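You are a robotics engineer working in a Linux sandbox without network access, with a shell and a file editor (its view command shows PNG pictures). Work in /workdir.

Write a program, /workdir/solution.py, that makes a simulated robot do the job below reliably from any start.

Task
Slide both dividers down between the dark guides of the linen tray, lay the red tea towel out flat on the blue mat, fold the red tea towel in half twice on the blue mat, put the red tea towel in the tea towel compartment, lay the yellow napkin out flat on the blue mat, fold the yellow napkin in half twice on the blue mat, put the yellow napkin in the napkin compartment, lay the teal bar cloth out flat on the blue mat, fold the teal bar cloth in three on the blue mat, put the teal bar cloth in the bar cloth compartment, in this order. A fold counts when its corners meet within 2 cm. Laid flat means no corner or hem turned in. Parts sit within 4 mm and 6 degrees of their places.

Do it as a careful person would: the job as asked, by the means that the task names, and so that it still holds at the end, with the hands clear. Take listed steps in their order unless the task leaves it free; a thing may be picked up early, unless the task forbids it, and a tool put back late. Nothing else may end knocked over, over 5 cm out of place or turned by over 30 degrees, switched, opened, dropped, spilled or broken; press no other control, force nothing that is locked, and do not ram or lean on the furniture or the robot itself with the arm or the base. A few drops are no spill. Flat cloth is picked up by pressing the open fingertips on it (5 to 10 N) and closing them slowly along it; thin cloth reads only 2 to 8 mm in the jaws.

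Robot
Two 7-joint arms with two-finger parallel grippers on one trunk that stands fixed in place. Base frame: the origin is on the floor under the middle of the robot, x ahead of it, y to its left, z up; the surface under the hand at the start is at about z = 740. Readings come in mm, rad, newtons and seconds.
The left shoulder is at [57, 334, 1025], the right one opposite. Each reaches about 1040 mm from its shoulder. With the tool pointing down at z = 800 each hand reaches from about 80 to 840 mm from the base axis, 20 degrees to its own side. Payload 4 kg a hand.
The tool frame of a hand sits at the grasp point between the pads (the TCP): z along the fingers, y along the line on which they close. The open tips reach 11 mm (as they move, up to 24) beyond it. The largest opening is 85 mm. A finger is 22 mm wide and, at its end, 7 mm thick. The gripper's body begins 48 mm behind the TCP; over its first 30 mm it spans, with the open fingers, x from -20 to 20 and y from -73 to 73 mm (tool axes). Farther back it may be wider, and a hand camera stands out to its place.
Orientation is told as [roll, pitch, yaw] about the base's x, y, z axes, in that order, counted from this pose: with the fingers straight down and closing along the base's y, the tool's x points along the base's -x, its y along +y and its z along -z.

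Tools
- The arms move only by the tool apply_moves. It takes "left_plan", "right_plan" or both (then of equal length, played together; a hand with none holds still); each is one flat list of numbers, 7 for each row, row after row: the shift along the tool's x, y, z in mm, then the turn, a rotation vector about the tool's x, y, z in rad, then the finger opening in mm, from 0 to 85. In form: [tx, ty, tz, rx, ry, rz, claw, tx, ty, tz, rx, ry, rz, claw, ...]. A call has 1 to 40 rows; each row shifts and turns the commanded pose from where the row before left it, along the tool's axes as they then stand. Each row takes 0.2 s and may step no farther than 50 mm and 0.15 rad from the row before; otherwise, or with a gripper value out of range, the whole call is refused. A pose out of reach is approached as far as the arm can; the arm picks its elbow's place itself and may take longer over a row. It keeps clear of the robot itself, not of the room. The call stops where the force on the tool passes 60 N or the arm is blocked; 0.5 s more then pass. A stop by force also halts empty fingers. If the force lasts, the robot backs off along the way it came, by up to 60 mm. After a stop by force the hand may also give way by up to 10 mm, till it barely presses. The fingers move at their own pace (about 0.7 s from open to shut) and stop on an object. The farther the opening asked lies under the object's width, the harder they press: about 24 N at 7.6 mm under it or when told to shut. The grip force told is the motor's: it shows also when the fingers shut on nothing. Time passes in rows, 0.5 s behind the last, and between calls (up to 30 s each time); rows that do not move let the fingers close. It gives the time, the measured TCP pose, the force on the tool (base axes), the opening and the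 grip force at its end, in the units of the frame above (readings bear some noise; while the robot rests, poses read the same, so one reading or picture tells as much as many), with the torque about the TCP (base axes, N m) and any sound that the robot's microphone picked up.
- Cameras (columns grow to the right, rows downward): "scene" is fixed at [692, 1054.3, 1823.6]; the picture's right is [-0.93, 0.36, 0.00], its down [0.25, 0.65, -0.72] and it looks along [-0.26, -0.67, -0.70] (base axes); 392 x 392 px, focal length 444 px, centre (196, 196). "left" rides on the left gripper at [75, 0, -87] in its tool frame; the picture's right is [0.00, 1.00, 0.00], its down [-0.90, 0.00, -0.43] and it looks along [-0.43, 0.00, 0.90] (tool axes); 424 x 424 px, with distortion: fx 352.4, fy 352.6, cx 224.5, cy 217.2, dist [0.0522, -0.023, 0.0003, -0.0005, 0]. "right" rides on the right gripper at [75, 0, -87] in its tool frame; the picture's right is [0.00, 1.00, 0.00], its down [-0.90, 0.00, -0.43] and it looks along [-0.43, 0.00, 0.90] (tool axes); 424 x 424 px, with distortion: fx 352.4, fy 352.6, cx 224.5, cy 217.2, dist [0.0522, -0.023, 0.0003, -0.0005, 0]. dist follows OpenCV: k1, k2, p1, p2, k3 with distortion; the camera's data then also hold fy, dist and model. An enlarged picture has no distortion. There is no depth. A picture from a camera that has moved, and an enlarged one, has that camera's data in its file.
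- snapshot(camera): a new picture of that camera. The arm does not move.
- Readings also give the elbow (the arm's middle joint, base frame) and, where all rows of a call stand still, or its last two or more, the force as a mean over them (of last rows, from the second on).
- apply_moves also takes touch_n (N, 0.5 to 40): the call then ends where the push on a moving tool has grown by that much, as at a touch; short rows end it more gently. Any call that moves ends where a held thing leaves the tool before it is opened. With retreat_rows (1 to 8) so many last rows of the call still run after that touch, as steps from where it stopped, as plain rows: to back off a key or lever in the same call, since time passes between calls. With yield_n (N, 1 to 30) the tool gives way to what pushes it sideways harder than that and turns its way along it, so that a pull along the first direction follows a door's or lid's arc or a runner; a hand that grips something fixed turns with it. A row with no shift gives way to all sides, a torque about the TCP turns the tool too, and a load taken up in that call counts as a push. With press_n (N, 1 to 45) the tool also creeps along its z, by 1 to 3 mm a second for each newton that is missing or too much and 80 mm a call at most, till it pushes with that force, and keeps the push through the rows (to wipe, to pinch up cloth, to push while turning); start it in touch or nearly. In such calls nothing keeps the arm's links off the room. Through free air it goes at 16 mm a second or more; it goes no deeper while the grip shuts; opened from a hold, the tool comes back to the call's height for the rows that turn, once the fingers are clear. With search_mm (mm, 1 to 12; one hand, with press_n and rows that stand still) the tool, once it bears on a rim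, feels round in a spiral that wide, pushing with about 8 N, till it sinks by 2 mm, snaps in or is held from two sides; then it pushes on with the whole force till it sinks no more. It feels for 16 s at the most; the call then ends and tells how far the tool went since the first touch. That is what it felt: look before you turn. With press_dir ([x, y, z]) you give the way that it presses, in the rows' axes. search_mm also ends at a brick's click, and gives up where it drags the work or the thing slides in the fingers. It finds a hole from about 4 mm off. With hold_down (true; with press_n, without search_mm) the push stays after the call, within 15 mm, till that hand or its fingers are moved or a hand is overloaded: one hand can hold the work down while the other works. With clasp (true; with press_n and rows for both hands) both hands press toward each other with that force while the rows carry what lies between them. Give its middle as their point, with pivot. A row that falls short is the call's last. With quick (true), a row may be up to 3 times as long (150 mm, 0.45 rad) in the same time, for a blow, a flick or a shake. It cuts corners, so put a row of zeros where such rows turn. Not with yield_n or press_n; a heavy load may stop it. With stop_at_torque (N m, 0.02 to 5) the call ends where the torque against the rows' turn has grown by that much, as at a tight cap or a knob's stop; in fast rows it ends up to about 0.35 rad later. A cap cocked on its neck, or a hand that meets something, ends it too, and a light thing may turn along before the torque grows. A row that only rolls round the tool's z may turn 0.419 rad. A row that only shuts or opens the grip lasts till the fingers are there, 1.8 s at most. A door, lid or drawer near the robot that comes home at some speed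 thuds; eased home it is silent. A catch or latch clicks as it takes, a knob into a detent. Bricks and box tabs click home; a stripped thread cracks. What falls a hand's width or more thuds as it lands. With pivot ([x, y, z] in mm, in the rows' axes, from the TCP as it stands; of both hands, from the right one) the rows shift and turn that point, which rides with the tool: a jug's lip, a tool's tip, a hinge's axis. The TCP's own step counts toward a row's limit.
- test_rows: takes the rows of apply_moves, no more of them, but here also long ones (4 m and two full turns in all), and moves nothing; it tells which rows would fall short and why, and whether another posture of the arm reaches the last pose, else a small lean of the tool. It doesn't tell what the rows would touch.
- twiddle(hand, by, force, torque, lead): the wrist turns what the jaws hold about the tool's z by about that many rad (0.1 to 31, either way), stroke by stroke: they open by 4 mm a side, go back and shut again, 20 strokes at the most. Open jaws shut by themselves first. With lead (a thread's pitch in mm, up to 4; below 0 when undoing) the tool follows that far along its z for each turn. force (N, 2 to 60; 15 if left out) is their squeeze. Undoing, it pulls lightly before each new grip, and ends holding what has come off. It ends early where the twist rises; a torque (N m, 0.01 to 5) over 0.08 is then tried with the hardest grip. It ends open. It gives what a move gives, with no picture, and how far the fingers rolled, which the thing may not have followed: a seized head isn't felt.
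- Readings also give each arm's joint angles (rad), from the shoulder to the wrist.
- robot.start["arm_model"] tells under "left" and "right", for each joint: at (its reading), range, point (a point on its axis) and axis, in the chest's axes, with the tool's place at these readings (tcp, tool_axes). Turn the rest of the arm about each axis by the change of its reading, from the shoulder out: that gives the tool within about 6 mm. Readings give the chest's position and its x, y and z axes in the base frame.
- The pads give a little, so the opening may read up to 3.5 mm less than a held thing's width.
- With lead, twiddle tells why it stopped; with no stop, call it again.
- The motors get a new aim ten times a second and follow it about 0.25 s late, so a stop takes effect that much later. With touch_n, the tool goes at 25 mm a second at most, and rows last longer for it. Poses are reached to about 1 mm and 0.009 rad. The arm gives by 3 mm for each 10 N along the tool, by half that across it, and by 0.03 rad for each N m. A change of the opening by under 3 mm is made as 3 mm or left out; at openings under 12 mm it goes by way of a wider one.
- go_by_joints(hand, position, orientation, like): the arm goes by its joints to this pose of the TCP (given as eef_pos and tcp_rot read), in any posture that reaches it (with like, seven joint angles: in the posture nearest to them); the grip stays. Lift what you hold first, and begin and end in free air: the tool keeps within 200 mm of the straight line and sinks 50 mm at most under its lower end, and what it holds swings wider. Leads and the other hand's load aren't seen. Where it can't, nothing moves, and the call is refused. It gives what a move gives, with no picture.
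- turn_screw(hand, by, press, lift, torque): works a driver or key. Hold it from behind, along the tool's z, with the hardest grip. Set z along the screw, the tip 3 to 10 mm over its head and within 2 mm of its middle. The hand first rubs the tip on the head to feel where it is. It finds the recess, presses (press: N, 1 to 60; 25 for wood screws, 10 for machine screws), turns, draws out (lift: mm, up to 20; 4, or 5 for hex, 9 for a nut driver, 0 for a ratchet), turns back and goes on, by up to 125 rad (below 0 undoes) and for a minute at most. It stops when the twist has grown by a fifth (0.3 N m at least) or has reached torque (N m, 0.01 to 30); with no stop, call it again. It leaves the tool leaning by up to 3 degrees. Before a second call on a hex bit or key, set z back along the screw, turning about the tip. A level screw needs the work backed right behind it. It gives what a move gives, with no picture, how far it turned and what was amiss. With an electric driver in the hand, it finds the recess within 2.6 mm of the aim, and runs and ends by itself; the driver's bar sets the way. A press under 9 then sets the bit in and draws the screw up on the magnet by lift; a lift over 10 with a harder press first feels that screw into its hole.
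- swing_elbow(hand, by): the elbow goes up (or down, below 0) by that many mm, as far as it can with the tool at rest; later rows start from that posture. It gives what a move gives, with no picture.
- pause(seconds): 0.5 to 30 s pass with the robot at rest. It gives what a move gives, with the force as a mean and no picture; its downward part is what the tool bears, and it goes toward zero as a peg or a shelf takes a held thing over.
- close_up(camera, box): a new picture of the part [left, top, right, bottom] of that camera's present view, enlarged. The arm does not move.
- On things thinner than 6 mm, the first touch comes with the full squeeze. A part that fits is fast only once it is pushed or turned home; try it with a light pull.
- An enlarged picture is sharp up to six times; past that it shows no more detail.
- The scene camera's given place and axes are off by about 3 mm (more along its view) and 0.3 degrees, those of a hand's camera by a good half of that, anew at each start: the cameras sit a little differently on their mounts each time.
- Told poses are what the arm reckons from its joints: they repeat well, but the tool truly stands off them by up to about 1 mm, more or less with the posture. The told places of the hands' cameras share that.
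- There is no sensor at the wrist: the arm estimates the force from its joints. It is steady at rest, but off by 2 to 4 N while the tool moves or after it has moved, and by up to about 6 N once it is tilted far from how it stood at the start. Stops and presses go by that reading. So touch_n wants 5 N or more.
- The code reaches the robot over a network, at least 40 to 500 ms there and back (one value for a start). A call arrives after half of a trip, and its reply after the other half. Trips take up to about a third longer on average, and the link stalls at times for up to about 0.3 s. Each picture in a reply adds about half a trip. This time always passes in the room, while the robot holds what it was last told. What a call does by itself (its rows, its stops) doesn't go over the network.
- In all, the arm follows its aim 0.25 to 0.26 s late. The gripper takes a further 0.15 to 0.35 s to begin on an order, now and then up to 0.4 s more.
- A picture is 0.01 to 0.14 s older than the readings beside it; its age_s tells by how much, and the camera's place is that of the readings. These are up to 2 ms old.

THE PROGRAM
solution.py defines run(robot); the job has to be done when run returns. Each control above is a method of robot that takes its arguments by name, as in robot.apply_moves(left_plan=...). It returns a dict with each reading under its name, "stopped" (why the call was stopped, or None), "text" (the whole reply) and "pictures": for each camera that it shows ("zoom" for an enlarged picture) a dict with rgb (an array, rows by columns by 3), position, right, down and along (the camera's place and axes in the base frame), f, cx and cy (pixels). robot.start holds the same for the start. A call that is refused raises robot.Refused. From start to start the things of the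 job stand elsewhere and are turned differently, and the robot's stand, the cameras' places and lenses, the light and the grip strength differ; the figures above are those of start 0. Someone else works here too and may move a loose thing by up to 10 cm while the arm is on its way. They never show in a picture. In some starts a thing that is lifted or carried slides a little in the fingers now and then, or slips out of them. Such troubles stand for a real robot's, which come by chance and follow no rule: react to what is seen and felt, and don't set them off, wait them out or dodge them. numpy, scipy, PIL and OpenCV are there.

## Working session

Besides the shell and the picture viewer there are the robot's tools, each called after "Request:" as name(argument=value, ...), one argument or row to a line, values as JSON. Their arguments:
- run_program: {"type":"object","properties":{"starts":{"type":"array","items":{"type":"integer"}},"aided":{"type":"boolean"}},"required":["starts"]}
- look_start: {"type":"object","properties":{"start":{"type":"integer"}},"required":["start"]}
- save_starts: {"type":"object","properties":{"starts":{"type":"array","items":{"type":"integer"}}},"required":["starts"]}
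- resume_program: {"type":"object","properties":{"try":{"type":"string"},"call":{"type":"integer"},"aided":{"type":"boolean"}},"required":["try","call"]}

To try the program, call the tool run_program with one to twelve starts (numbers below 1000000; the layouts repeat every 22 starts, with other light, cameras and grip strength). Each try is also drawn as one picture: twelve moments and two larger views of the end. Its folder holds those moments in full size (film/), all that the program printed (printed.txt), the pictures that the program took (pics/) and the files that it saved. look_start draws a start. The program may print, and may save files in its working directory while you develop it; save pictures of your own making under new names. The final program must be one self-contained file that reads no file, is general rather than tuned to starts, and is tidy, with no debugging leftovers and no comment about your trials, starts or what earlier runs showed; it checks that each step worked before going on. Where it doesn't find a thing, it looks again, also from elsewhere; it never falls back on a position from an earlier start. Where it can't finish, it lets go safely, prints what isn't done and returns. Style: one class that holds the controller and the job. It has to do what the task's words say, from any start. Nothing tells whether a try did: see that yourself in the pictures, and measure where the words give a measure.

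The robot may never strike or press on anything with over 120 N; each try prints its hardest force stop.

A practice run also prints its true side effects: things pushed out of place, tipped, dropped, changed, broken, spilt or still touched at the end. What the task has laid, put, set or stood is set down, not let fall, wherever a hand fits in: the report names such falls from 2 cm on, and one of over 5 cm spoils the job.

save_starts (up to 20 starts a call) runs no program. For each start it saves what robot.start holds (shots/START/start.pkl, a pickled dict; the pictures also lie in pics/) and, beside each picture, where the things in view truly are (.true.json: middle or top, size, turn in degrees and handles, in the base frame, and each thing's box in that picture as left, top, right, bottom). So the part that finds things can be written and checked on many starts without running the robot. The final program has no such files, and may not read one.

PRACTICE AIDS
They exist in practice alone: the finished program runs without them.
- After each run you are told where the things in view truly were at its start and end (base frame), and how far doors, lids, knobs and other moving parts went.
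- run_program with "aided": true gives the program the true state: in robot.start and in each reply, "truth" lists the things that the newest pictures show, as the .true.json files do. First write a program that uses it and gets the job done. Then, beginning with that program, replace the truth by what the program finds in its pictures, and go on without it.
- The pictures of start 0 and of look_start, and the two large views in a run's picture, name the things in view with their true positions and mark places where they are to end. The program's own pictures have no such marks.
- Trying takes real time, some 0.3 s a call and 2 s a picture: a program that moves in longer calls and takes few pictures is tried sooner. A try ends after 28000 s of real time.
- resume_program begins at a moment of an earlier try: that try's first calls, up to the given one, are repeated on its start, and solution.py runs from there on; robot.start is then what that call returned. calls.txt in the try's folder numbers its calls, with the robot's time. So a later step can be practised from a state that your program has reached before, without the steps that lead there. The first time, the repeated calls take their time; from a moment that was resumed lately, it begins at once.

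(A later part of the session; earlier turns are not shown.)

Request:
run_program(
  starts=[132,133,134,135,136,137,138,139,140,141,142,143],
  aided=true,
)

```text
start 132: the program ran to its end; ended at 975 s after 572 calls; force stops 0; side effects: none; picture: runs/075_start132/film.png
truly, at the start (base frame, mm): bamboo divider middle [712.0, -68.0, 766.0], turned -89.0 degrees; bamboo divider middle [762.0, -67.0, 766.0], turned -89.0 degrees; red tea towel middle [656.0, 425.0, 757.0], its own corners [[727.0, 494.0, 741.0], [773.0, 451.0, 748.0], [735.0, 358.0, 741.0], [573.0, 442.0, 745.0]], 23% lying open; blue mat top [440.0, 10.0, 742.0], turned -90.0 degrees; tea towel compartment top [676.0, -410.0, 748.0], turned -90.0 degrees; yellow napkin middle [392.0, 437.0, 756.0], its own corners [[359.0, 529.0, 741.0], [352.0, 403.0, 742.0], [441.0, 320.0, 741.0], [436.0, 550.0, 741.0]], 37% lying open; napkin compartment top [495.0, -410.0, 748.0], turned -90.0 degrees; teal bar cloth middle [699.0, 153.0, 764.0], its own corners [[766.0, 145.0, 744.0], [678.0, 99.0, 745.0], [760.0, 136.0, 763.0], [671.0, 265.0, 743.0]], 26% lying open; bar cloth compartment top [344.0, -410.0, 748.0], turned -90.0 degrees; bamboo linen tray middle [525.0, -410.0, 764.0], turned -90.0 degrees; divider rest middle [737.0, -68.0, 750.0], turned -89.0 degrees
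truly, at the end (base frame, mm): bamboo divider middle [585.0, -408.0, 768.0], turned -90.0 degrees; bamboo divider middle [404.0, -408.0, 768.0], turned 90.0 degrees; red tea towel middle [419.0, 50.0, 760.0], its own corners [[372.0, 8.0, 743.0], [481.0, 10.0, 744.0], [481.0, 74.0, 761.0], [456.0, 61.0, 788.0]], 17% lying open; blue mat top [440.0, 10.0, 742.0], turned -90.0 degrees; tea towel compartment top [676.0, -409.0, 748.0], turned -90.0 degrees; yellow napkin middle [392.0, 437.0, 756.0], its own corners [[359.0, 529.0, 741.0], [352.0, 403.0, 742.0], [441.0, 320.0, 741.0], [436.0, 550.0, 741.0]], 37% lying open; napkin compartment top [495.0, -410.0, 748.0], turned -90.0 degrees; teal bar cloth middle [699.0, 153.0, 764.0], its own corners [[766.0, 145.0, 744.0], [678.0, 99.0, 745.0], [760.0, 136.0, 763.0], [671.0, 265.0, 743.0]], 26% lying open; bar cloth compartment top [344.0, -410.0, 748.0], turned -90.0 degrees

start 133: the program ran to its end; ended at 1033 s after 499 calls; force stops 0; side effects: check towel is still touched; picture: runs/075_start133/film.png
truly, at the start (base frame, mm): bamboo divider middle [743.0, -114.0, 766.0], turned -101.0 degrees; bamboo divider middle [792.0, -124.0, 766.0], turned -101.0 degrees; red tea towel middle [656.0, 362.0, 758.0], its own corners [[732.0, 419.0, 741.0], [763.0, 350.0, 741.0], [724.0, 280.0, 741.0], [620.0, 453.0, 742.0]], 23% lying open; blue mat top [490.0, -40.0, 742.0], turned -90.0 degrees; tea towel compartment top [726.0, -460.0, 748.0], turned -90.0 degrees; yellow napkin middle [430.0, 330.0, 755.0], its own corners [[402.0, 426.0, 741.0], [385.0, 292.0, 743.0], [434.0, 267.0, 758.0], [477.0, 432.0, 741.0]], 33% lying open; napkin compartment top [545.0, -460.0, 748.0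], turned -90.0 degrees; teal bar cloth middle [764.0, 107.0, 762.0], its own corners [[835.0, 109.0, 744.0], [753.0, 18.0, 746.0], [820.0, 66.0, 760.0], [694.0, 223.0, 746.0]], 27% lying open; bar cloth compartment top [394.0, -460.0, 748.0], turned -90.0 degrees; bamboo linen tray middle [575.0, -460.0, 764.0], turned -90.0 degrees; divider rest middle [768.0, -119.0, 750.0], turned -101.0 degrees
truly, at the end (base frame, mm): bamboo divider middle [636.0, -458.0, 768.0], turned -90.0 degrees; bamboo divider middle [455.0, -458.0, 768.0], turned -90.0 degrees; red tea towel middle [493.0, 5.0, 1022.0], its own corners [[476.0, -67.0, 994.0], [493.0, -35.0, 1269.0], [428.0, -38.0, 897.0], [537.0, 52.0, 794.0]], 14% lying open; tea towel compartment top [726.0, -460.0, 748.0], turned -90.0 degrees; yellow napkin middle [544.0, -416.0, 755.0], its own corners [[478.0, -471.0, 750.0], [484.0, -484.0, 749.0], [488.0, -485.0, 750.0], [494.0, -477.0, 753.0]], 25% lying open; napkin compartment top [545.0, -460.0, 748.0], turned -90.0 degrees; teal bar cloth middle [764.0, 107.0, 762.0], its own corners [[835.0, 109.0, 744.0], [753.0, 18.0, 746.0], [820.0, 66.0, 760.0], [694.0, 223.0, 747.0]], 27% lying open; bar cloth compartment top [394.0, -460.0, 748.0], turned -90.0 degrees

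start 134: the program ran to its end; ended at 927 s after 419 calls; force stops 0; side effects: none; picture: runs/075_start134/film.png
truly, at the start (base frame, mm): bamboo divider middle [711.0, -56.0, 766.0], turned -65.0 degrees; bamboo divider middle [757.0, -36.0, 766.0], turned -65.0 degrees; red tea towel middle [654.0, 419.0, 755.0], its own corners [[726.0, 487.0, 741.0], [770.0, 435.0, 741.0], [736.0, 329.0, 741.0], [550.0, 465.0, 743.0]], 25% lying open; blue mat top [440.0, 10.0, 742.0], turned -90.0 degrees; tea towel compartment top [676.0, -410.0, 748.0], turned -90.0 degrees; yellow napkin middle [379.0, 402.0, 758.0], its own corners [[377.0, 485.0, 741.0], [338.0, 364.0, 742.0], [397.0, 299.0, 754.0], [420.0, 491.0, 741.0]], 28% lying open; napkin compartment top [495.0, -410.0, 748.0], turned -90.0 degrees; teal bar cloth middle [728.0, 152.0, 765.0], its own corners [[793.0, 160.0, 744.0], [719.0, 97.0, 745.0], [790.0, 155.0, 766.0], [673.0, 250.0, 743.0]], 24% lying open; bar cloth compartment top [344.0, -410.0, 748.0], turned -90.0 degrees; bamboo linen tray middle [525.0, -410.0, 764.0], turned -90.0 degrees
truly, at the end (base frame, mm): bamboo divider middle [586.0, -408.0, 768.0], turned -90.0 degrees; bamboo divider middle [404.0, -408.0, 768.0], turned -90.0 degrees; red tea towel middle [447.0, 35.0, 745.0], its own corners [[331.0, -178.0, 748.0], [561.0, -152.0, 769.0], [504.0, 247.0, 745.0], [346.0, 212.0, 743.0]], 81% lying open; blue mat top [440.0, 10.0, 742.0], turned -90.0 degrees; tea towel compartment top [676.0, -410.0, 748.0], turned -90.0 degrees; yellow napkin middle [379.0, 402.0, 758.0], its own corners [[377.0, 485.0, 741.0], [338.0, 364.0, 742.0], [397.0, 299.0, 754.0], [420.0, 491.0, 741.0]], 28% lying open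; napkin compartment top [495.0, -409.0, 748.0], turned -90.0 degrees; teal bar cloth middle [728.0, 152.0, 765.0], its own corners [[793.0, 160.0, 744.0], [719.0, 97.0, 745.0], [790.0, 155.0, 767.0], [673.0, 250.0, 743.0]], 24% lying open; bar cloth compartment top [344.0, -409.0, 748.0], turned -90.0 degrees

start 135: the program ran to its end; ended at 1128 s after 470 calls; force stops 0; side effects: none; picture: runs/075_start135/film.png
truly, at the start (base frame, mm): bamboo divider middle [692.0, -176.0, 766.0], turned -81.0 degrees; bamboo divider middle [742.0, -168.0, 766.0], turned -81.0 degrees; red tea towel middle [682.0, 337.0, 759.0], its own corners [[765.0, 388.0, 741.0], [808.0, 345.0, 741.0], [750.0, 287.0, 741.0], [547.0, 354.0, 741.0]], 26% lying open; blue mat top [440.0, -90.0, 742.0], turned -90.0 degrees; tea towel compartment top [676.0, -510.0, 748.0], turned -90.0 degrees; yellow napkin middle [405.0, 322.0, 756.0], its own corners [[330.0, 390.0, 741.0], [383.0, 275.0, 743.0], [509.0, 236.0, 741.0], [401.0, 430.0, 742.0]], 36% lying open; napkin compartment top [495.0, -510.0, 748.0], turned -90.0 degrees; teal bar cloth middle [761.0, 68.0, 761.0], its own corners [[820.0, 80.0, 750.0], [759.0, -16.0, 745.0], [827.0, 65.0, 754.0], [681.0, 166.0, 743.0]], 25% lying open; bar cloth compartment top [344.0, -510.0, 748.0], turned -90.0 degrees; bamboo linen tray middle [525.0, -510.0, 764.0], turned -90.0 degrees; divider rest middle [717.0, -172.0, 750.0], turned -81.0 degrees
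truly, at the end (base frame, mm): bamboo divider middle [586.0, -508.0, 768.0], turned 90.0 degrees; bamboo divider middle [404.0, -508.0, 768.0], turned -90.0 degrees; red tea towel middle [468.0, -50.0, 745.0], its own corners [[588.0, 146.0, 743.0], [402.0, 161.0, 743.0], [305.0, -237.0, 743.0], [566.0, -263.0, 744.0]], 87% lying open; blue mat top [440.0, -90.0, 742.0], turned -90.0 degrees; tea towel compartment top [676.0, -510.0, 748.0], turned -90.0 degrees; yellow napkin middle [493.0, -458.0, 754.0], its own corners [[416.0, -497.0, 749.0], [431.0, -511.0, 753.0], [421.0, -516.0, 750.0], [414.0, -507.0, 751.0]], 25% lying open; napkin compartment top [495.0, -510.0, 748.0], turned -90.0 degrees; teal bar cloth middle [342.0, -511.0, 762.0], its own corners [[379.0, -391.0, 751.0], [392.0, -622.0, 752.0], [314.0, -636.0, 774.0], [296.0, -396.0, 757.0]], 32% lying open; divider rest middle [719.0, -172.0, 750.0], turned -81.0 degrees

start 136: the program ran to its end; ended at 908 s after 558 calls; force stops 0; side effects: check towel is still touched; picture: runs/075_start136/film.png
truly, at the start (base frame, mm): bamboo divider middle [699.0, -155.0, 766.0], turned -109.0 degrees; bamboo divider middle [747.0, -171.0, 766.0], turned -109.0 degrees; red tea towel middle [635.0, 327.0, 758.0], its own corners [[724.0, 353.0, 741.0], [736.0, 281.0, 741.0], [690.0, 246.0, 743.0], [520.0, 373.0, 741.0]], 23% lying open; blue mat top [440.0, -90.0, 742.0], turned -90.0 degrees; tea towel compartment top [676.0, -510.0, 748.0], turned -90.0 degrees; yellow napkin middle [360.0, 354.0, 754.0], its own corners [[301.0, 429.0, 741.0], [333.0, 314.0, 742.0], [389.0, 319.0, 777.0], [365.0, 485.0, 741.0]], 38% lying open; napkin compartment top [495.0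, -510.0, 748.0], turned -90.0 degrees; teal bar cloth middle [730.0, 55.0, 764.0], its own corners [[795.0, 49.0, 744.0], [712.0, 0.0, 745.0], [790.0, 42.0, 764.0], [703.0, 166.0, 744.0]], 25% lying open; bar cloth compartment top [344.0, -510.0, 748.0], turned -90.0 degrees; bamboo linen tray middle [525.0, -510.0, 764.0], turned -90.0 degrees; divider rest middle [723.0, -163.0, 750.0], turned -109.0 degrees
truly, at the end (base frame, mm): bamboo divider middle [586.0, -506.0, 768.0], turned 90.0 degrees; bamboo divider middle [405.0, -507.0, 768.0], turned -90.0 degrees; red tea towel middle [359.0, -52.0, 1156.0], its own corners [[454.0, -76.0, 1014.0], [457.0, -78.0, 1268.0], [299.0, -93.0, 1086.0], [399.0, -122.0, 1148.0]], 14% lying open; blue mat top [440.0, -90.0, 742.0], turned -90.0 degrees; tea towel compartment top [676.0, -507.0, 748.0], turned -90.0 degrees; yellow napkin middle [360.0, 354.0, 754.0], its own corners [[301.0, 429.0, 741.0], [333.0, 314.0, 742.0], [389.0, 319.0, 777.0], [365.0, 485.0, 741.0]], 38% lying open; napkin compartment top [495.0, -508.0, 748.0], turned -90.0 degrees; teal bar cloth middle [730.0, 55.0, 763.0], its own corners [[795.0, 49.0, 744.0], [712.0, 0.0, 745.0], [790.0, 43.0, 764.0], [703.0, 166.0, 744.0]], 25% lying open; bar cloth compartment top [344.0, -509.0, 748.0], turned -90.0 degrees

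start 137: the program ran to its end; ended at 941 s after 497 calls; force stops 0; side effects: check towel is still touched; picture: runs/075_start137/film.png
truly, at the start (base frame, mm): bamboo divider middle [714.0, -142.0, 766.0], turned -99.0 degrees; bamboo divider middle [763.0, -150.0, 766.0], turned -99.0 degrees; red tea towel middle [634.0, 351.0, 758.0], its own corners [[725.0, 367.0, 741.0], [753.0, 306.0, 741.0], [673.0, 256.0, 741.0], [524.0, 395.0, 741.0]], 24% lying open; blue mat top [440.0, -90.0, 742.0], turned -90.0 degrees; tea towel compartment top [676.0, -510.0, 748.0], turned -90.0 degrees; yellow napkin middle [363.0, 344.0, 756.0], its own corners [[308.0, 414.0, 741.0], [327.0, 292.0, 743.0], [379.0, 293.0, 763.0], [418.0, 431.0, 741.0]], 30% lying open; napkin compartment top [495.0, -510.0, 748.0], turned -90.0 degrees; teal bar cloth middle [735.0, 51.0, 767.0], its own corners [[800.0, 75.0, 743.0], [723.0, 1.0, 744.0], [797.0, 62.0, 783.0], [684.0, 157.0, 743.0]], 27% lying open; bar cloth compartment top [344.0, -510.0, 748.0], turned -90.0 degrees; divider rest middle [739.0, -146.0, 750.0], turned -99.0 degrees; bamboo linen tray middle [525.0, -510.0, 764.0], turned -90.0 degrees
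truly, at the end (base frame, mm): bamboo divider middle [585.0, -508.0, 768.0], turned 90.0 degrees; bamboo divider middle [405.0, -510.0, 768.0], turned -90.0 degrees; red tea towel middle [442.0, -39.0, 1025.0], its own corners [[406.0, -79.0, 895.0], [498.0, -19.0, 796.0], [454.0, -80.0, 1006.0], [438.0, -73.0, 1279.0]], 12% lying open; tea towel compartment top [676.0, -510.0, 748.0], turned -90.0 degrees; yellow napkin middle [490.0, -457.0, 754.0], its own corners [[439.0, -535.0, 750.0], [432.0, -517.0, 751.0], [428.0, -524.0, 749.0], [441.0, -537.0, 749.0]], 26% lying open; napkin compartment top [495.0, -510.0, 748.0], turned -90.0 degrees; teal bar cloth middle [731.0, 45.0, 763.0], its own corners [[800.0, 74.0, 743.0], [724.0, -5.0, 744.0], [789.0, 50.0, 785.0], [678.0, 157.0, 743.0]], 29% lying open; bar cloth compartment top [344.0, -510.0, 748.0], turned -90.0 degrees

start 138: the program ran to its end; ended at 996 s after 469 calls; force stops 0; side effects: none; picture: runs/075_start138/film.png
truly, at the start (base frame, mm): bamboo divider middle [695.0, 100.0, 766.0], turned -95.0 degrees; bamboo divider middle [745.0, 96.0, 766.0], turned -95.0 degrees; red tea towel middle [673.0, 631.0, 757.0], its own corners [[758.0, 675.0, 741.0], [795.0, 627.0, 741.0], [730.0, 548.0, 741.0], [534.0, 645.0, 741.0]], 26% lying open; blue mat top [440.0, 210.0, 742.0], turned -90.0 degrees; tea towel compartment top [676.0, -210.0, 748.0], turned -90.0 degrees; yellow napkin middle [354.0, 641.0, 756.0], its own corners [[326.0, 733.0, 741.0], [307.0, 609.0, 742.0], [456.0, 544.0, 741.0], [391.0, 754.0, 743.0]], 37% lying open; napkin compartment top [495.0, -210.0, 748.0], turned -90.0 degrees; teal bar cloth middle [753.0, 364.0, 764.0], its own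 corners [[821.0, 358.0, 744.0], [734.0, 313.0, 745.0], [816.0, 349.0, 772.0], [729.0, 476.0, 743.0]], 26% lying open; bar cloth compartment top [344.0, -210.0, 748.0], turned -90.0 degrees; bamboo linen tray middle [525.0, -210.0, 764.0], turned -90.0 degrees; divider rest middle [720.0, 98.0, 750.0], turned -95.0 degrees
truly, at the end (base frame, mm): bamboo divider middle [586.0, -215.0, 768.0], turned -90.0 degrees; bamboo divider middle [405.0, -215.0, 768.0], turned 90.0 degrees; red tea towel middle [671.0, -196.0, 754.0], its own corners [[612.0, -303.0, 749.0], [611.0, -298.0, 751.0], [623.0, -302.0, 754.0], [608.0, -286.0, 752.0]], 25% lying open; blue mat top [440.0, 210.0, 742.0], turned -90.0 degrees; tea towel compartment top [676.0, -213.0, 748.0], turned -90.0 degrees; yellow napkin middle [354.0, 641.0, 756.0], its own corners [[326.0, 733.0, 741.0], [307.0, 609.0, 742.0], [456.0, 544.0, 741.0], [391.0, 754.0, 743.0]], 37% lying open; napkin compartment top [495.0, -214.0, 748.0], turned -90.0 degrees; teal bar cloth middle [753.0, 364.0, 764.0], its own corners [[821.0, 358.0, 744.0], [734.0, 313.0, 745.0], [816.0, 349.0, 772.0], [729.0, 476.0, 743.0]], 26% lying open; bar cloth compartment top [344.0, -214.0, 748.0], turned -90.0 degrees; bamboo linen tray middle [525.0, -213.0, 764.0], turned -90.0 degrees; divider rest middle [721.0, 98.0, 750.0], turned -95.0 degrees

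start 139: the program ran to its end; ended at 1008 s after 535 calls; force stops 0; side effects: check towel is still touched; picture: runs/075_start139/film.png
truly, at the start (base frame, mm): bamboo divider middle [719.0, -91.0, 766.0], turned -89.0 degrees; bamboo divider middle [769.0, -90.0, 766.0], turned -89.0 degrees; red tea towel middle [657.0, 391.0, 756.0], its own corners [[744.0, 446.0, 741.0], [776.0, 400.0, 747.0], [711.0, 297.0, 741.0], [520.0, 413.0, 741.0]], 26% lying open; blue mat top [490.0, -40.0, 742.0], turned -90.0 degrees; tea towel compartment top [726.0, -460.0, 748.0], turned -90.0 degrees; yellow napkin middle [386.0, 358.0, 754.0], its own corners [[361.0, 448.0, 741.0], [349.0, 322.0, 742.0], [443.0, 237.0, 741.0], [426.0, 473.0, 741.0]], 37% lying open; napkin compartment top [545.0, -460.0, 748.0], turned -90.0 degrees; teal bar cloth middle [807.0, 102.0, 762.0], its own corners [[868.0, 118.0, 743.0], [797.0, 28.0, 744.0], [870.0, 92.0, 747.0], [754.0, 225.0, 744.0]], 26% lying open; bar cloth compartment top [394.0, -460.0, 748.0], turned -90.0 degrees
truly, at the end (base frame, mm): bamboo divider middle [636.0, -458.0, 768.0], turned -90.0 degrees; bamboo divider middle [455.0, -458.0, 768.0], turned -90.0 degrees; red tea towel middle [492.0, -46.0, 1025.0], its own corners [[525.0, -2.0, 1008.0], [490.0, -21.0, 1280.0], [444.0, -17.0, 893.0], [545.0, -46.0, 794.0]], 12% lying open; blue mat top [490.0, -40.0, 742.0], turned -90.0 degrees; tea towel compartment top [726.0, -460.0, 748.0], turned -90.0 degrees; yellow napkin middle [547.0, -398.0, 754.0], its own corners [[477.0, -467.0, 749.0], [475.0, -460.0, 749.0], [480.0, -461.0, 751.0], [478.0, -433.0, 754.0]], 26% lying open; napkin compartment top [545.0, -460.0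, 748.0], turned -90.0 degrees; teal bar cloth middle [396.0, -460.0, 761.0], its own corners [[431.0, -339.0, 752.0], [435.0, -569.0, 751.0], [364.0, -583.0, 770.0], [354.0, -347.0, 774.0]], 32% lying open; divider rest middle [743.0, -91.0, 750.0], turned -89.0 degrees

start 140: the program ran to its end; ended at 905 s after 415 calls; force stops 0; side effects: none; picture: runs/075_start140/film.png
truly, at the start (base frame, mm): bamboo divider middle [677.0, -122.0, 766.0], turned -85.0 degrees; bamboo divider middle [727.0, -118.0, 766.0], turned -85.0 degrees; red tea towel middle [688.0, 349.0, 758.0], its own corners [[764.0, 408.0, 741.0], [805.0, 365.0, 745.0], [734.0, 301.0, 754.0], [554.0, 365.0, 741.0]], 25% lying open; blue mat top [440.0, -40.0, 742.0], turned -90.0 degrees; tea towel compartment top [676.0, -460.0, 748.0], turned -90.0 degrees; yellow napkin middle [404.0, 351.0, 757.0], its own corners [[381.0, 439.0, 741.0], [351.0, 309.0, 742.0], [431.0, 243.0, 742.0], [447.0, 455.0, 742.0]], 33% lying open; napkin compartment top [495.0, -460.0, 748.0], turned -90.0 degrees; teal bar cloth middle [732.0, 127.0, 763.0], its own corners [[790.0, 148.0, 743.0], [723.0, 70.0, 743.0], [797.0, 123.0, 754.0], [692.0, 239.0, 746.0]], 26% lying open; bar cloth compartment top [344.0, -460.0, 748.0], turned -90.0 degrees; bamboo linen tray middle [525.0, -460.0, 764.0], turned -90.0 degrees; divider rest middle [702.0, -120.0, 750.0], turned -85.0 degrees
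truly, at the end (base frame, mm): bamboo divider middle [585.0, -458.0, 768.0], turned 90.0 degrees; bamboo divider middle [404.0, -458.0, 768.0], turned 90.0 degrees; red tea towel middle [673.0, -449.0, 754.0], its own corners [[596.0, -535.0, 755.0], [596.0, -525.0, 759.0], [596.0, -526.0, 750.0], [596.0, -524.0, 751.0]], 25% lying open; blue mat top [440.0, -40.0, 742.0], turned -90.0 degrees; tea towel compartment top [676.0, -460.0, 748.0], turned -90.0 degrees; yellow napkin middle [404.0, 350.0, 757.0], its own corners [[381.0, 439.0, 741.0], [351.0, 309.0, 742.0], [431.0, 243.0, 741.0], [447.0, 455.0, 742.0]], 33% lying open; napkin compartment top [495.0, -460.0, 748.0], turned -90.0 degrees; teal bar cloth middle [732.0, 127.0, 763.0], its own corners [[790.0, 148.0, 743.0], [723.0, 70.0, 743.0], [797.0, 123.0, 754.0], [692.0, 239.0, 746.0]], 26% lying open; bar cloth compartment top [344.0, -460.0, 748.0], turned -90.0 degrees; bamboo linen tray middle [525.0, -460.0, 764.0], turned -90.0 degrees

start 141: the program ran to its end; ended at 963 s after 513 calls; force stops 0; side effects: none; picture: runs/075_start141/film.png
truly, at the start (base frame, mm): bamboo divider middle [666.0, -57.0, 766.0], turned -90.0 degrees; bamboo divider middle [716.0, -57.0, 766.0], turned -90.0 degrees; red tea towel middle [699.0, 417.0, 757.0], its own corners [[768.0, 482.0, 741.0], [818.0, 433.0, 756.0], [770.0, 337.0, 741.0], [578.0, 388.0, 747.0]], 23% lying open; blue mat top [440.0, 10.0, 742.0], turned -90.0 degrees; tea towel compartment top [676.0, -410.0, 748.0], turned -90.0 degrees; yellow napkin middle [418.0, 394.0, 755.0], its own corners [[353.0, 459.0, 741.0], [391.0, 345.0, 742.0], [505.0, 291.0, 741.0], [457.0, 522.0, 741.0]], 38% lying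 open; napkin compartment top [495.0, -410.0, 748.0], turned -90.0 degrees; teal bar cloth middle [738.0, 157.0, 761.0], its own corners [[797.0, 169.0, 753.0], [738.0, 80.0, 747.0], [804.0, 144.0, 747.0], [667.0, 253.0, 744.0]], 26% lying open; bar cloth compartment top [344.0, -410.0, 748.0], turned -90.0 degrees; divider rest middle [691.0, -57.0, 750.0], turned -90.0 degrees; bamboo linen tray middle [525.0, -410.0, 764.0], turned -90.0 degrees
truly, at the end (base frame, mm): bamboo divider middle [586.0, -407.0, 768.0], turned 90.0 degrees; bamboo divider middle [405.0, -405.0, 768.0], turned -90.0 degrees; red tea towel middle [442.0, -54.0, 747.0], its own corners [[379.0, -148.0, 748.0], [386.0, -158.0, 748.0], [389.0, -165.0, 744.0], [393.0, -162.0, 743.0]], 26% lying open; blue mat top [440.0, 10.0, 742.0], turned -90.0 degrees; tea towel compartment top [676.0, -408.0, 748.0], turned -90.0 degrees; yellow napkin middle [493.0, -357.0, 753.0], its own corners [[427.0, -427.0, 751.0], [421.0, -417.0, 749.0], [439.0, -427.0, 752.0], [444.0, -431.0, 750.0]], 26% lying open; napkin compartment top [495.0, -407.0, 748.0], turned -90.0 degrees; teal bar cloth middle [738.0, 157.0, 761.0], its own corners [[797.0, 169.0, 753.0], [738.0, 80.0, 747.0], [804.0, 144.0, 747.0], [667.0, 253.0, 744.0]], 26% lying open; bar cloth compartment top [344.0, -407.0, 748.0], turned -90.0 degrees; divider rest middle [691.0, -57.0, 750.0], turned -89.0 degrees

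start 142: the program ran to its end; ended at 1195 s after 614 calls; force stops 0; side effects: check towel is still touched; picture: runs/075_start142/film.png
truly, at the start (base frame, mm): bamboo divider middle [738.0, -247.0, 766.0], turned -92.0 degrees; bamboo divider middle [788.0, -248.0, 766.0], turned -92.0 degrees; red tea towel middle [638.0, 249.0, 757.0], its own corners [[732.0, 296.0, 741.0], [762.0, 239.0, 745.0], [671.0, 126.0, 741.0], [484.0, 271.0, 745.0]], 26% lying open; tea towel compartment top [726.0, -560.0, 748.0], turned -90.0 degrees; yellow napkin middle [391.0, 241.0, 755.0], its own corners [[360.0, 334.0, 741.0], [354.0, 203.0, 741.0], [439.0, 118.0, 741.0], [437.0, 353.0, 741.0]], 36% lying open; napkin compartment top [545.0, -560.0, 748.0], turned -90.0 degrees; teal bar cloth middle [782.0, 27.0, 763.0], its own corners [[840.0, 48.0, 743.0], [773.0, -30.0, 743.0], [847.0, 23.0, 754.0], [742.0, 139.0, 746.0]], 26% lying open; bar cloth compartment top [394.0, -560.0, 748.0], turned -90.0 degrees; bamboo linen tray middle [575.0, -560.0, 764.0], turned -90.0 degrees; divider rest middle [763.0, -247.0, 750.0], turned -92.0 degrees
truly, at the end (base frame, mm): bamboo divider middle [641.0, -557.0, 768.0], turned 90.0 degrees; bamboo divider middle [459.0, -556.0, 768.0], turned 90.0 degrees; red tea towel middle [464.0, -127.0, 949.0], its own corners [[535.0, -142.0, 926.0], [504.0, -113.0, 1193.0], [505.0, -127.0, 819.0], [455.0, -111.0, 745.0]], 12% lying open; blue mat top [490.0, -140.0, 742.0], turned -90.0 degrees; tea towel compartment top [731.0, -559.0, 748.0], turned -90.0 degrees; yellow napkin middle [391.0, 241.0, 755.0], its own corners [[360.0, 334.0, 741.0], [354.0, 203.0, 741.0], [439.0, 118.0, 741.0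], [437.0, 353.0, 741.0]], 36% lying open; napkin compartment top [550.0, -558.0, 748.0], turned -90.0 degrees; teal bar cloth middle [782.0, 27.0, 763.0], its own corners [[840.0, 48.0, 743.0], [773.0, -30.0, 743.0], [847.0, 23.0, 754.0], [742.0, 139.0, 746.0]], 26% lying open; bar cloth compartment top [399.0, -557.0, 748.0], turned -90.0 degrees; divider rest middle [760.0, -247.0, 750.0], turned -92.0 degrees

start 143: the program ran to its end; ended at 1078 s after 615 calls; force stops 0; side effects: bar cloth is still touched; picture: runs/075_start143/film.png
truly, at the start (base frame, mm): bamboo divider middle [675.0, -35.0, 766.0], turned -95.0 degrees; bamboo divider middle [725.0, -39.0, 766.0], turned -95.0 degrees; red tea towel middle [659.0, 399.0, 756.0], its own corners [[733.0, 462.0, 741.0], [771.0, 413.0, 741.0], [734.0, 328.0, 744.0], [523.0, 409.0, 741.0]], 25% lying open; blue mat top [440.0, 10.0, 742.0], turned -90.0 degrees; tea towel compartment top [676.0, -410.0, 748.0], turned -90.0 degrees; yellow napkin middle [340.0, 385.0, 756.0], its own corners [[298.0, 452.0, 741.0], [294.0, 324.0, 743.0], [390.0, 267.0, 744.0], [398.0, 448.0, 741.0]], 34% lying open; napkin compartment top [495.0, -410.0, 748.0], turned -90.0 degrees; teal bar cloth middle [730.0, 153.0, 767.0], its own corners [[789.0, 167.0, 744.0], [705.0, 96.0, 744.0], [777.0, 131.0, 778.0], [678.0, 249.0, 743.0]], 25% lying open; bar cloth compartment top [344.0, -410.0, 748.0], turned -90.0 degrees; bamboo linen tray middle [525.0, -410.0, 764.0], turned -90.0 degrees; divider rest middle [700.0, -37.0, 750.0], turned -95.0 degrees
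truly, at the end (base frame, mm): bamboo divider middle [586.0, -406.0, 768.0], turned 90.0 degrees; bamboo divider middle [405.0, -405.0, 768.0], turned 90.0 degrees; red tea towel middle [659.0, 399.0, 756.0], its own corners [[733.0, 462.0, 741.0], [771.0, 413.0, 741.0], [734.0, 328.0, 744.0], [523.0, 409.0, 741.0]], 25% lying open; blue mat top [440.0, 10.0, 742.0], turned -90.0 degrees; tea towel compartment top [676.0, -409.0, 748.0], turned -90.0 degrees; yellow napkin middle [340.0, 385.0, 756.0], its own corners [[298.0, 452.0, 741.0], [294.0, 324.0, 743.0], [390.0, 267.0, 744.0], [398.0, 448.0, 741.0]], 34% lying open; napkin compartment top [495.0, -407.0, 748.0], turned -90.0 degrees; teal bar cloth middle [398.0, 34.0, 965.0], its own corners [[335.0, 67.0, 809.0], [418.0, -77.0, 912.0], [454.0, 10.0, 1121.0], [344.0, 90.0, 949.0]], 17% lying open; bar cloth compartment top [344.0, -406.0, 748.0], turned -90.0 degrees
```

```bash
cd /workdir; dev/sum2.sh 075 $(seq 132 143)
```

```text
=== 132

341 red: 
  [215/344] air p[4.90] hangl tip! tr=273 tr=412 layT 
     [304/560] S0 1.0 [0.46,0.36,0.32,0.42] pairs [276. 276. 274. 274.] spread 499.0 p[2.90,2.30] 
     [318/584] S1 0.51 [13.67,0.35,0.46,10.77][0.07,0.27,0.38] pairs [4. 4. 4. 4.] spread 419.0 p[3.20] held2.3 
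     [349/625] S2 0.26 [9.68,0.39,25.92][0.34,0.39,0.80] pairs [8. 7. 4. 4.] spread 11.0 slide 
     [359/643] S2 0.26 [0.45,0.37,0.83] pairs [8. 7. 4. 4.] spread 11.0 p[4.30] held3.5 PUT [0.38, 1.01, -1.16] spread 21.0 PUT [0.50, 0.58, -4.83] spread 21.0 
  [396/702] air p[6.40] hangr tip? tip? tip? MISS tip? giveup 
     [572/975] Snone 0.17 [23.22,1.53,1.77,20.75] pairs [99. 57. 28. 28.] spread 127.0 RES time up
=== 133

162 yellow: 
  [96/164] air p[1.60] hangl tip? tip! tr=275 layT 
     [190/389] S0 0.99 [0.02,0.24,0.18,0.19] pairs [273. 274. 275. 273.] spread 390.0 p[2.10,2.30] 
     [204/415] S1 0.52 [13.44,0.39,0.32,10.74][0.40,0.31,0.31] pairs [2. 2. 4. 4.] spread 276.0 p[2.10] held2.1 
     [235/463] S2 0.26 [9.58,0.26,16.70][0.53,0.26,0.49] pairs [1. 1. 1. 5.] spread 8.0 p[6.40] held3.7 PUT [0.65, 0.27, -6.17] spread 17.0 PUT [0.53, 0.11, -6.17] spread 17.0 
517 red: 
  [272/519] air p[3.20] hangl tip! tr=273 tr=412 layT 
     [363/774] S0 0.95 [0.87,0.74,0.53,0.90] pairs [276. 276. 261. 261.] spread 491.0 p[2.30,2.80] 
     [377/801] S1 0.51 [13.59,0.88,1.10,10.71][0.18,0.69,0.51] pairs [ 5.  5. 27. 27.] spread 417.0 p[3.90] held2.3 
     [408/845] Snone 0.26 [9.55,0.22,25.98][0.61,0.22,1.12] pairs [ 7. 10. 27.  7.] spread 36.0 
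  [408/845] air p[7.10] hangl tip? tip! tr LEFT RES time up
=== 134

180 red: 
  [114/182] air p[2.70] hangl tip? giveup 
     [196/324] Snone 0.18 [22.61,2.46,2.35,19.25] pairs [24. 56. 36. 24.] spread 111.0 
  [196/324] air p[6.30] hangl tip! tr=273 tr=412 layT 
     [268/520] Snone 0.97 [0.69,0.84,1.10,1.00] pairs [274. 274. 258. 258.] spread 492.0 
  [268/520] air p[2.10] hangl tip? tip! tr LEFT LEFT tr=273 tr LEFT tr=412 layT 
     [419/927] Snone 0.81 [5.21,1.14,1.20,5.66] pairs [231. 231. 162. 162.] spread 459.0 RES time up
=== 135

251 teal: 
  [132/257] air p[11.50] hangl tip! tr=247 layT 
     [207/442] S0 1.0 [0.02,0.57,0.64,0.43] pairs [238. 238. 248. 246.] spread 349.0 p[5.80,10.40] 
     [219/464] S1 0.39 [17.19,0.90,1.15,12.32][0.89,0.71,0.99] pairs [90. 84. 84. 90.] spread 263.0 p[15.10,13.30] PUT [0.60, 1.24, -0.33] spread 253.0 PUT [0.57, 1.05, 0.00] spread 253.0 
501 yellow: 
  [237/504] air p[2.20] hangl tip! tr=275 layT 
     [287/654] S0 0.98 [0.38,0.50,0.31,0.45] pairs [269. 269. 272. 273.] spread 390.0 p[2.20,2.20] 
     [301/682] S1 0.5 [13.28,0.54,0.68,10.76][0.65,0.42,0.75] pairs [8. 9. 9. 8.] spread 281.0 p[1.40] held2.2 
     [332/734] S2 0.26 [9.69,0.35,16.66][0.33,0.35,0.53] pairs [ 4. 10.  4.  4.] spread 16.0 p[8.30] held2.9 PUT [0.15, 0.17, -3.83] spread 21.0 PUT [0.63, 0.27, -3.83] spread 21.0 
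797 red: 
  [369/801] air p[2.20] hangl tip? tip! tr=273 tr=412 layT 
     [470/1126] Snone 0.87 [3.37,2.51,2.86,2.87] pairs [187. 187. 262. 262.] spread 476.0 RES time up
=== 136

150 red: 
  [97/152] air p[4.40] hangl giveup 
     [146/233] Snone 0.19 [22.77,1.97,2.10,19.12] pairs [14. 76. 68. 14.] spread 97.0 
  [146/233] air p[5.60] hangl tip? tip? MISS tip? MISS tip? MISS giveup 
     [281/457] Snone 0.17 [22.99,3.14,2.32,21.42] pairs [34. 34. 49. 38.] spread 97.0 
  [281/457] air p[4.00] hangl tip? tip? tip? tip? giveup 
     [446/741] Snone 0.18 [22.98,2.61,5.63,18.63] pairs [ 51.  33. 104.  33.] spread 149.0 
  [446/741] air p[4.40] hangl tip! MISS tip? MISS tip? RES time up
=== 137

160 yellow: 
  [93/162] air p[2.30] hangl tip! tr=275 layT 
     [151/301] S0 0.98 [0.50,0.72,0.46,0.56] pairs [275. 272. 265. 265.] spread 388.0 p[2.10,2.10] 
     [165/327] S1 0.5 [13.35,0.59,0.79,10.63][0.54,0.46,0.50] pairs [6. 2. 2. 6.] spread 277.0 p[2.10] held2.1 
     [196/373] Snone 0.26 [9.77,0.69,16.07][0.16,0.69,1.12] pairs [ 4.  3.  3. 13.] spread 16.0 
  [196/373] air p[4.80] hangl tip! tr=275 layT 
     [265/559] S0 0.97 [0.47,0.36,0.27,0.49] pairs [272. 267. 267. 274.] spread 390.0 p[2.10,2.10] 
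     [280/588] S1 0.51 [13.35,0.48,0.61,10.70][0.54,0.37,0.50] pairs [10. 10.  2.  2.] spread 278.0 p[2.10] held2.1 
     [311/636] S2 0.25 [9.76,0.25,16.29][0.17,0.25,0.89] pairs [ 7. 13.  1.  1.] spread 15.0 p[2.70] held2.7 PUT [0.03, 0.66, -4.17] spread 22.0 PUT [0.08, 0.38, -3.83] spread 22.0 
694 red: 
  [348/696] air p[2.70] hangl tip? MISS tip? tip? MISS tip! tr RES time up
=== 138

280 red: 
  [174/282] air p[2.40] hangl tip! tr=273 tr tr giveup 
     [309/640] Snone 0.25 [20.95,4.06,2.84,17.18] pairs [58. 58. 35. 35.] spread 199.0 
  [309/640] air p[7.10] hangl tip! tr=273 tr=412 layT 
     [375/846] S0 0.98 [0.27,0.56,0.65,0.39] pairs [271. 271. 275. 275.] spread 497.0 p[2.70,2.70] 
     [389/877] S1 0.51 [13.44,0.75,0.86,10.56][0.41,0.58,0.76] pairs [5. 5. 4. 4.] spread 417.0 p[2.40] held2.4 
     [420/920] S2 0.26 [9.66,0.56,25.61][0.38,0.56,0.47] pairs [ 5.  4. 10.  4.] spread 18.0 slide 
     [430/939] S2 0.26 [0.53,0.56,0.55] pairs [ 5.  5. 11.  5.] spread 19.0 p[6.80] held5.3 PUT [0.45, 0.71, -3.54] spread 22.0 PUT [0.45, 0.54, -3.22] spread 22.0 
993 yellow: RES time up
=== 139

149 teal: 
  [99/155] air p[9.20] hangl tip? tip! tr=247 layT 
     [194/332] S0 1.0 [0.05,0.80,0.52,0.52] pairs [237. 245. 249. 237.] spread 350.0 p[4.80,6.00] 
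     [210/368] S1 0.36 [17.46,0.73,0.89,13.10][0.33,0.57,1.07] pairs [76. 76. 91. 91.] spread 264.0 p[12.00,17.20] PUT [0.21, 1.66, -0.02] spread 257.0 PUT [0.28, 0.55, -0.06] spread 257.0 
  [228/408] air p[7.60] hangr tip! tr=247 layT 
     [282/541] S0 1.0 [0.46,0.33,0.37,0.33] pairs [242. 242. 245. 246.] spread 347.0 p[6.00,4.80] 
     [294/559] S1 0.34 [18.17,0.37,0.47,12.98][1.17,0.29,0.53] pairs [81. 73. 73. 81.] spread 257.0 p[13.60,14.70] PUT [0.54, 0.81, -1.68] spread 253.0 PUT [0.43, 0.94, -0.01] spread 253.0 
594 yellow: 
  [312/595] air p[2.10] hangl tip! tr=275 layT 
     [370/728] S0 0.97 [0.55,0.85,0.38,0.76] pairs [263. 271. 273. 263.] spread 388.0 p[2.10,2.10] 
     [385/754] S1 0.5 [13.52,0.67,0.89,10.92][0.30,0.52,0.65] pairs [ 7.  7. 13. 13.] spread 279.0 p[2.10] held2.1 
     [416/797] S2 0.26 [9.90,0.52,16.66][0.10,0.52,0.52] pairs [10.  5.  5. 16.] spread 25.0 p[3.20] held2.8 PUT [0.11, 0.52, -2.28] spread 34.0 PUT [0.07, 0.67, -1.28] spread 34.0 
848 red: 
  [453/850] air p[3.20] hangl tip? MISS tip! tr RES time up
=== 140

187 red: 
  [97/190] air p[3.10] hangl tip? tip? MISS tip? MISS tip! tr=273 tr LEFT LEFT LEFT tr=412 layT 
     [323/735] S0 1.0 [0.17,0.30,0.33,0.07] pairs [275. 275. 273. 273.] spread 498.0 p[2.50,2.50] 
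     [337/760] S1 0.5 [13.43,0.49,0.57,10.79][0.42,0.38,0.75] pairs [5. 5. 2. 2.] spread 418.0 p[2.50] held2.5 
     [368/812] S2 0.26 [9.61,0.20,25.82][0.49,0.20,0.63] pairs [4. 8. 4. 4.] spread 10.0 slide 
     [378/834] S2 0.26 [0.65,0.20,0.59] pairs [4. 8. 4. 4.] spread 10.0 p[7.10] held4.0 PUT [0.74, 1.19, -0.50] spread 11.0 PUT [0.21, 0.82, -2.17] spread 11.0 RES time up
=== 141

286 yellow: 
  [172/288] air p[2.00] hangl tip? tip! tr=275 layT 
     [275/488] S0 0.98 [0.51,0.75,0.29,0.71] pairs [273. 265. 265. 275.] spread 389.0 p[1.50,2.00] 
     [289/519] S1 0.49 [13.27,0.44,0.60,10.49][0.66,0.35,0.64] pairs [7. 7. 4. 4.] spread 279.0 p[2.00] held2.0 
     [320/561] S2 0.26 [9.77,0.34,16.43][0.16,0.34,0.76] pairs [4. 4. 7. 8.] spread 15.0 p[3.60] held2.8 PUT [0.90, 0.78, -4.66] spread 27.0 PUT [0.38, 0.33, -5.16] spread 27.0 
614 red: 
  [357/617] air p[4.80] hangl tip! tr LEFT=273 tr LEFT LEFT tr=412 layT 
     [468/896] S0 0.99 [0.13,0.32,0.39,0.22] pairs [274. 274. 276. 276.] spread 497.0 p[2.00,2.40] 
     [482/921] S1 0.5 [13.64,0.82,0.46,10.86][0.12,0.64,0.55] pairs [ 3.  3. 30. 30.] spread 413.0 p[8.80] held2.4 
     [513/962] Snone 0.26 [9.78,0.36,25.71][0.14,0.36,1.04] pairs [12.  8.  5.  5.] spread 20.0 RES time up
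=== 142

578 red: 
  [302/580] air p[2.90] hangl tip? giveup 
     [396/769] Snone 0.17 [22.90,1.71,1.27,20.62] pairs [ 93.  17. 126.  17.] spread 166.0 
  [396/769] air p[7.00] hangl tip? MISS tip? tip? MISS tip? MISS giveup 
     [539/1050] Snone 0.11 [24.67,2.24,1.51,23.60] pairs [51. 26. 26. 51.] spread 128.0 
  [539/1050] air p[3.50] hangl tip? RES time up
=== 143

354 teal: 
  [224/357] air p[7.00] hangl tip? MISS tip? tip! MISS tip! MISS giveup 
     [347/568] Snone 0.36 [17.96,3.10,3.52,13.24] pairs [62. 41. 91. 41.] spread 110.0 
  [347/568] air p[3.50] hangl tip! tr=247 layT 
     [421/723] S0 1.0 [0.20,0.38,0.45,0.36] pairs [240. 240. 245. 244.] spread 346.0 p[6.20,6.20] 
     [437/759] S1 0.39 [16.88,1.44,1.26,12.09][1.53,1.12,1.17] pairs [94. 71. 71. 94.] spread 263.0 p[14.40,16.40] PUT [0.97, 1.74, 2.00] spread 252.0 PUT [1.34, 0.74, -2.34] spread 252.0 
  [457/799] air p[12.90] hangl tip? MISS tip? MISS tip! tr=247 LEFT layF tip? RES time up
```

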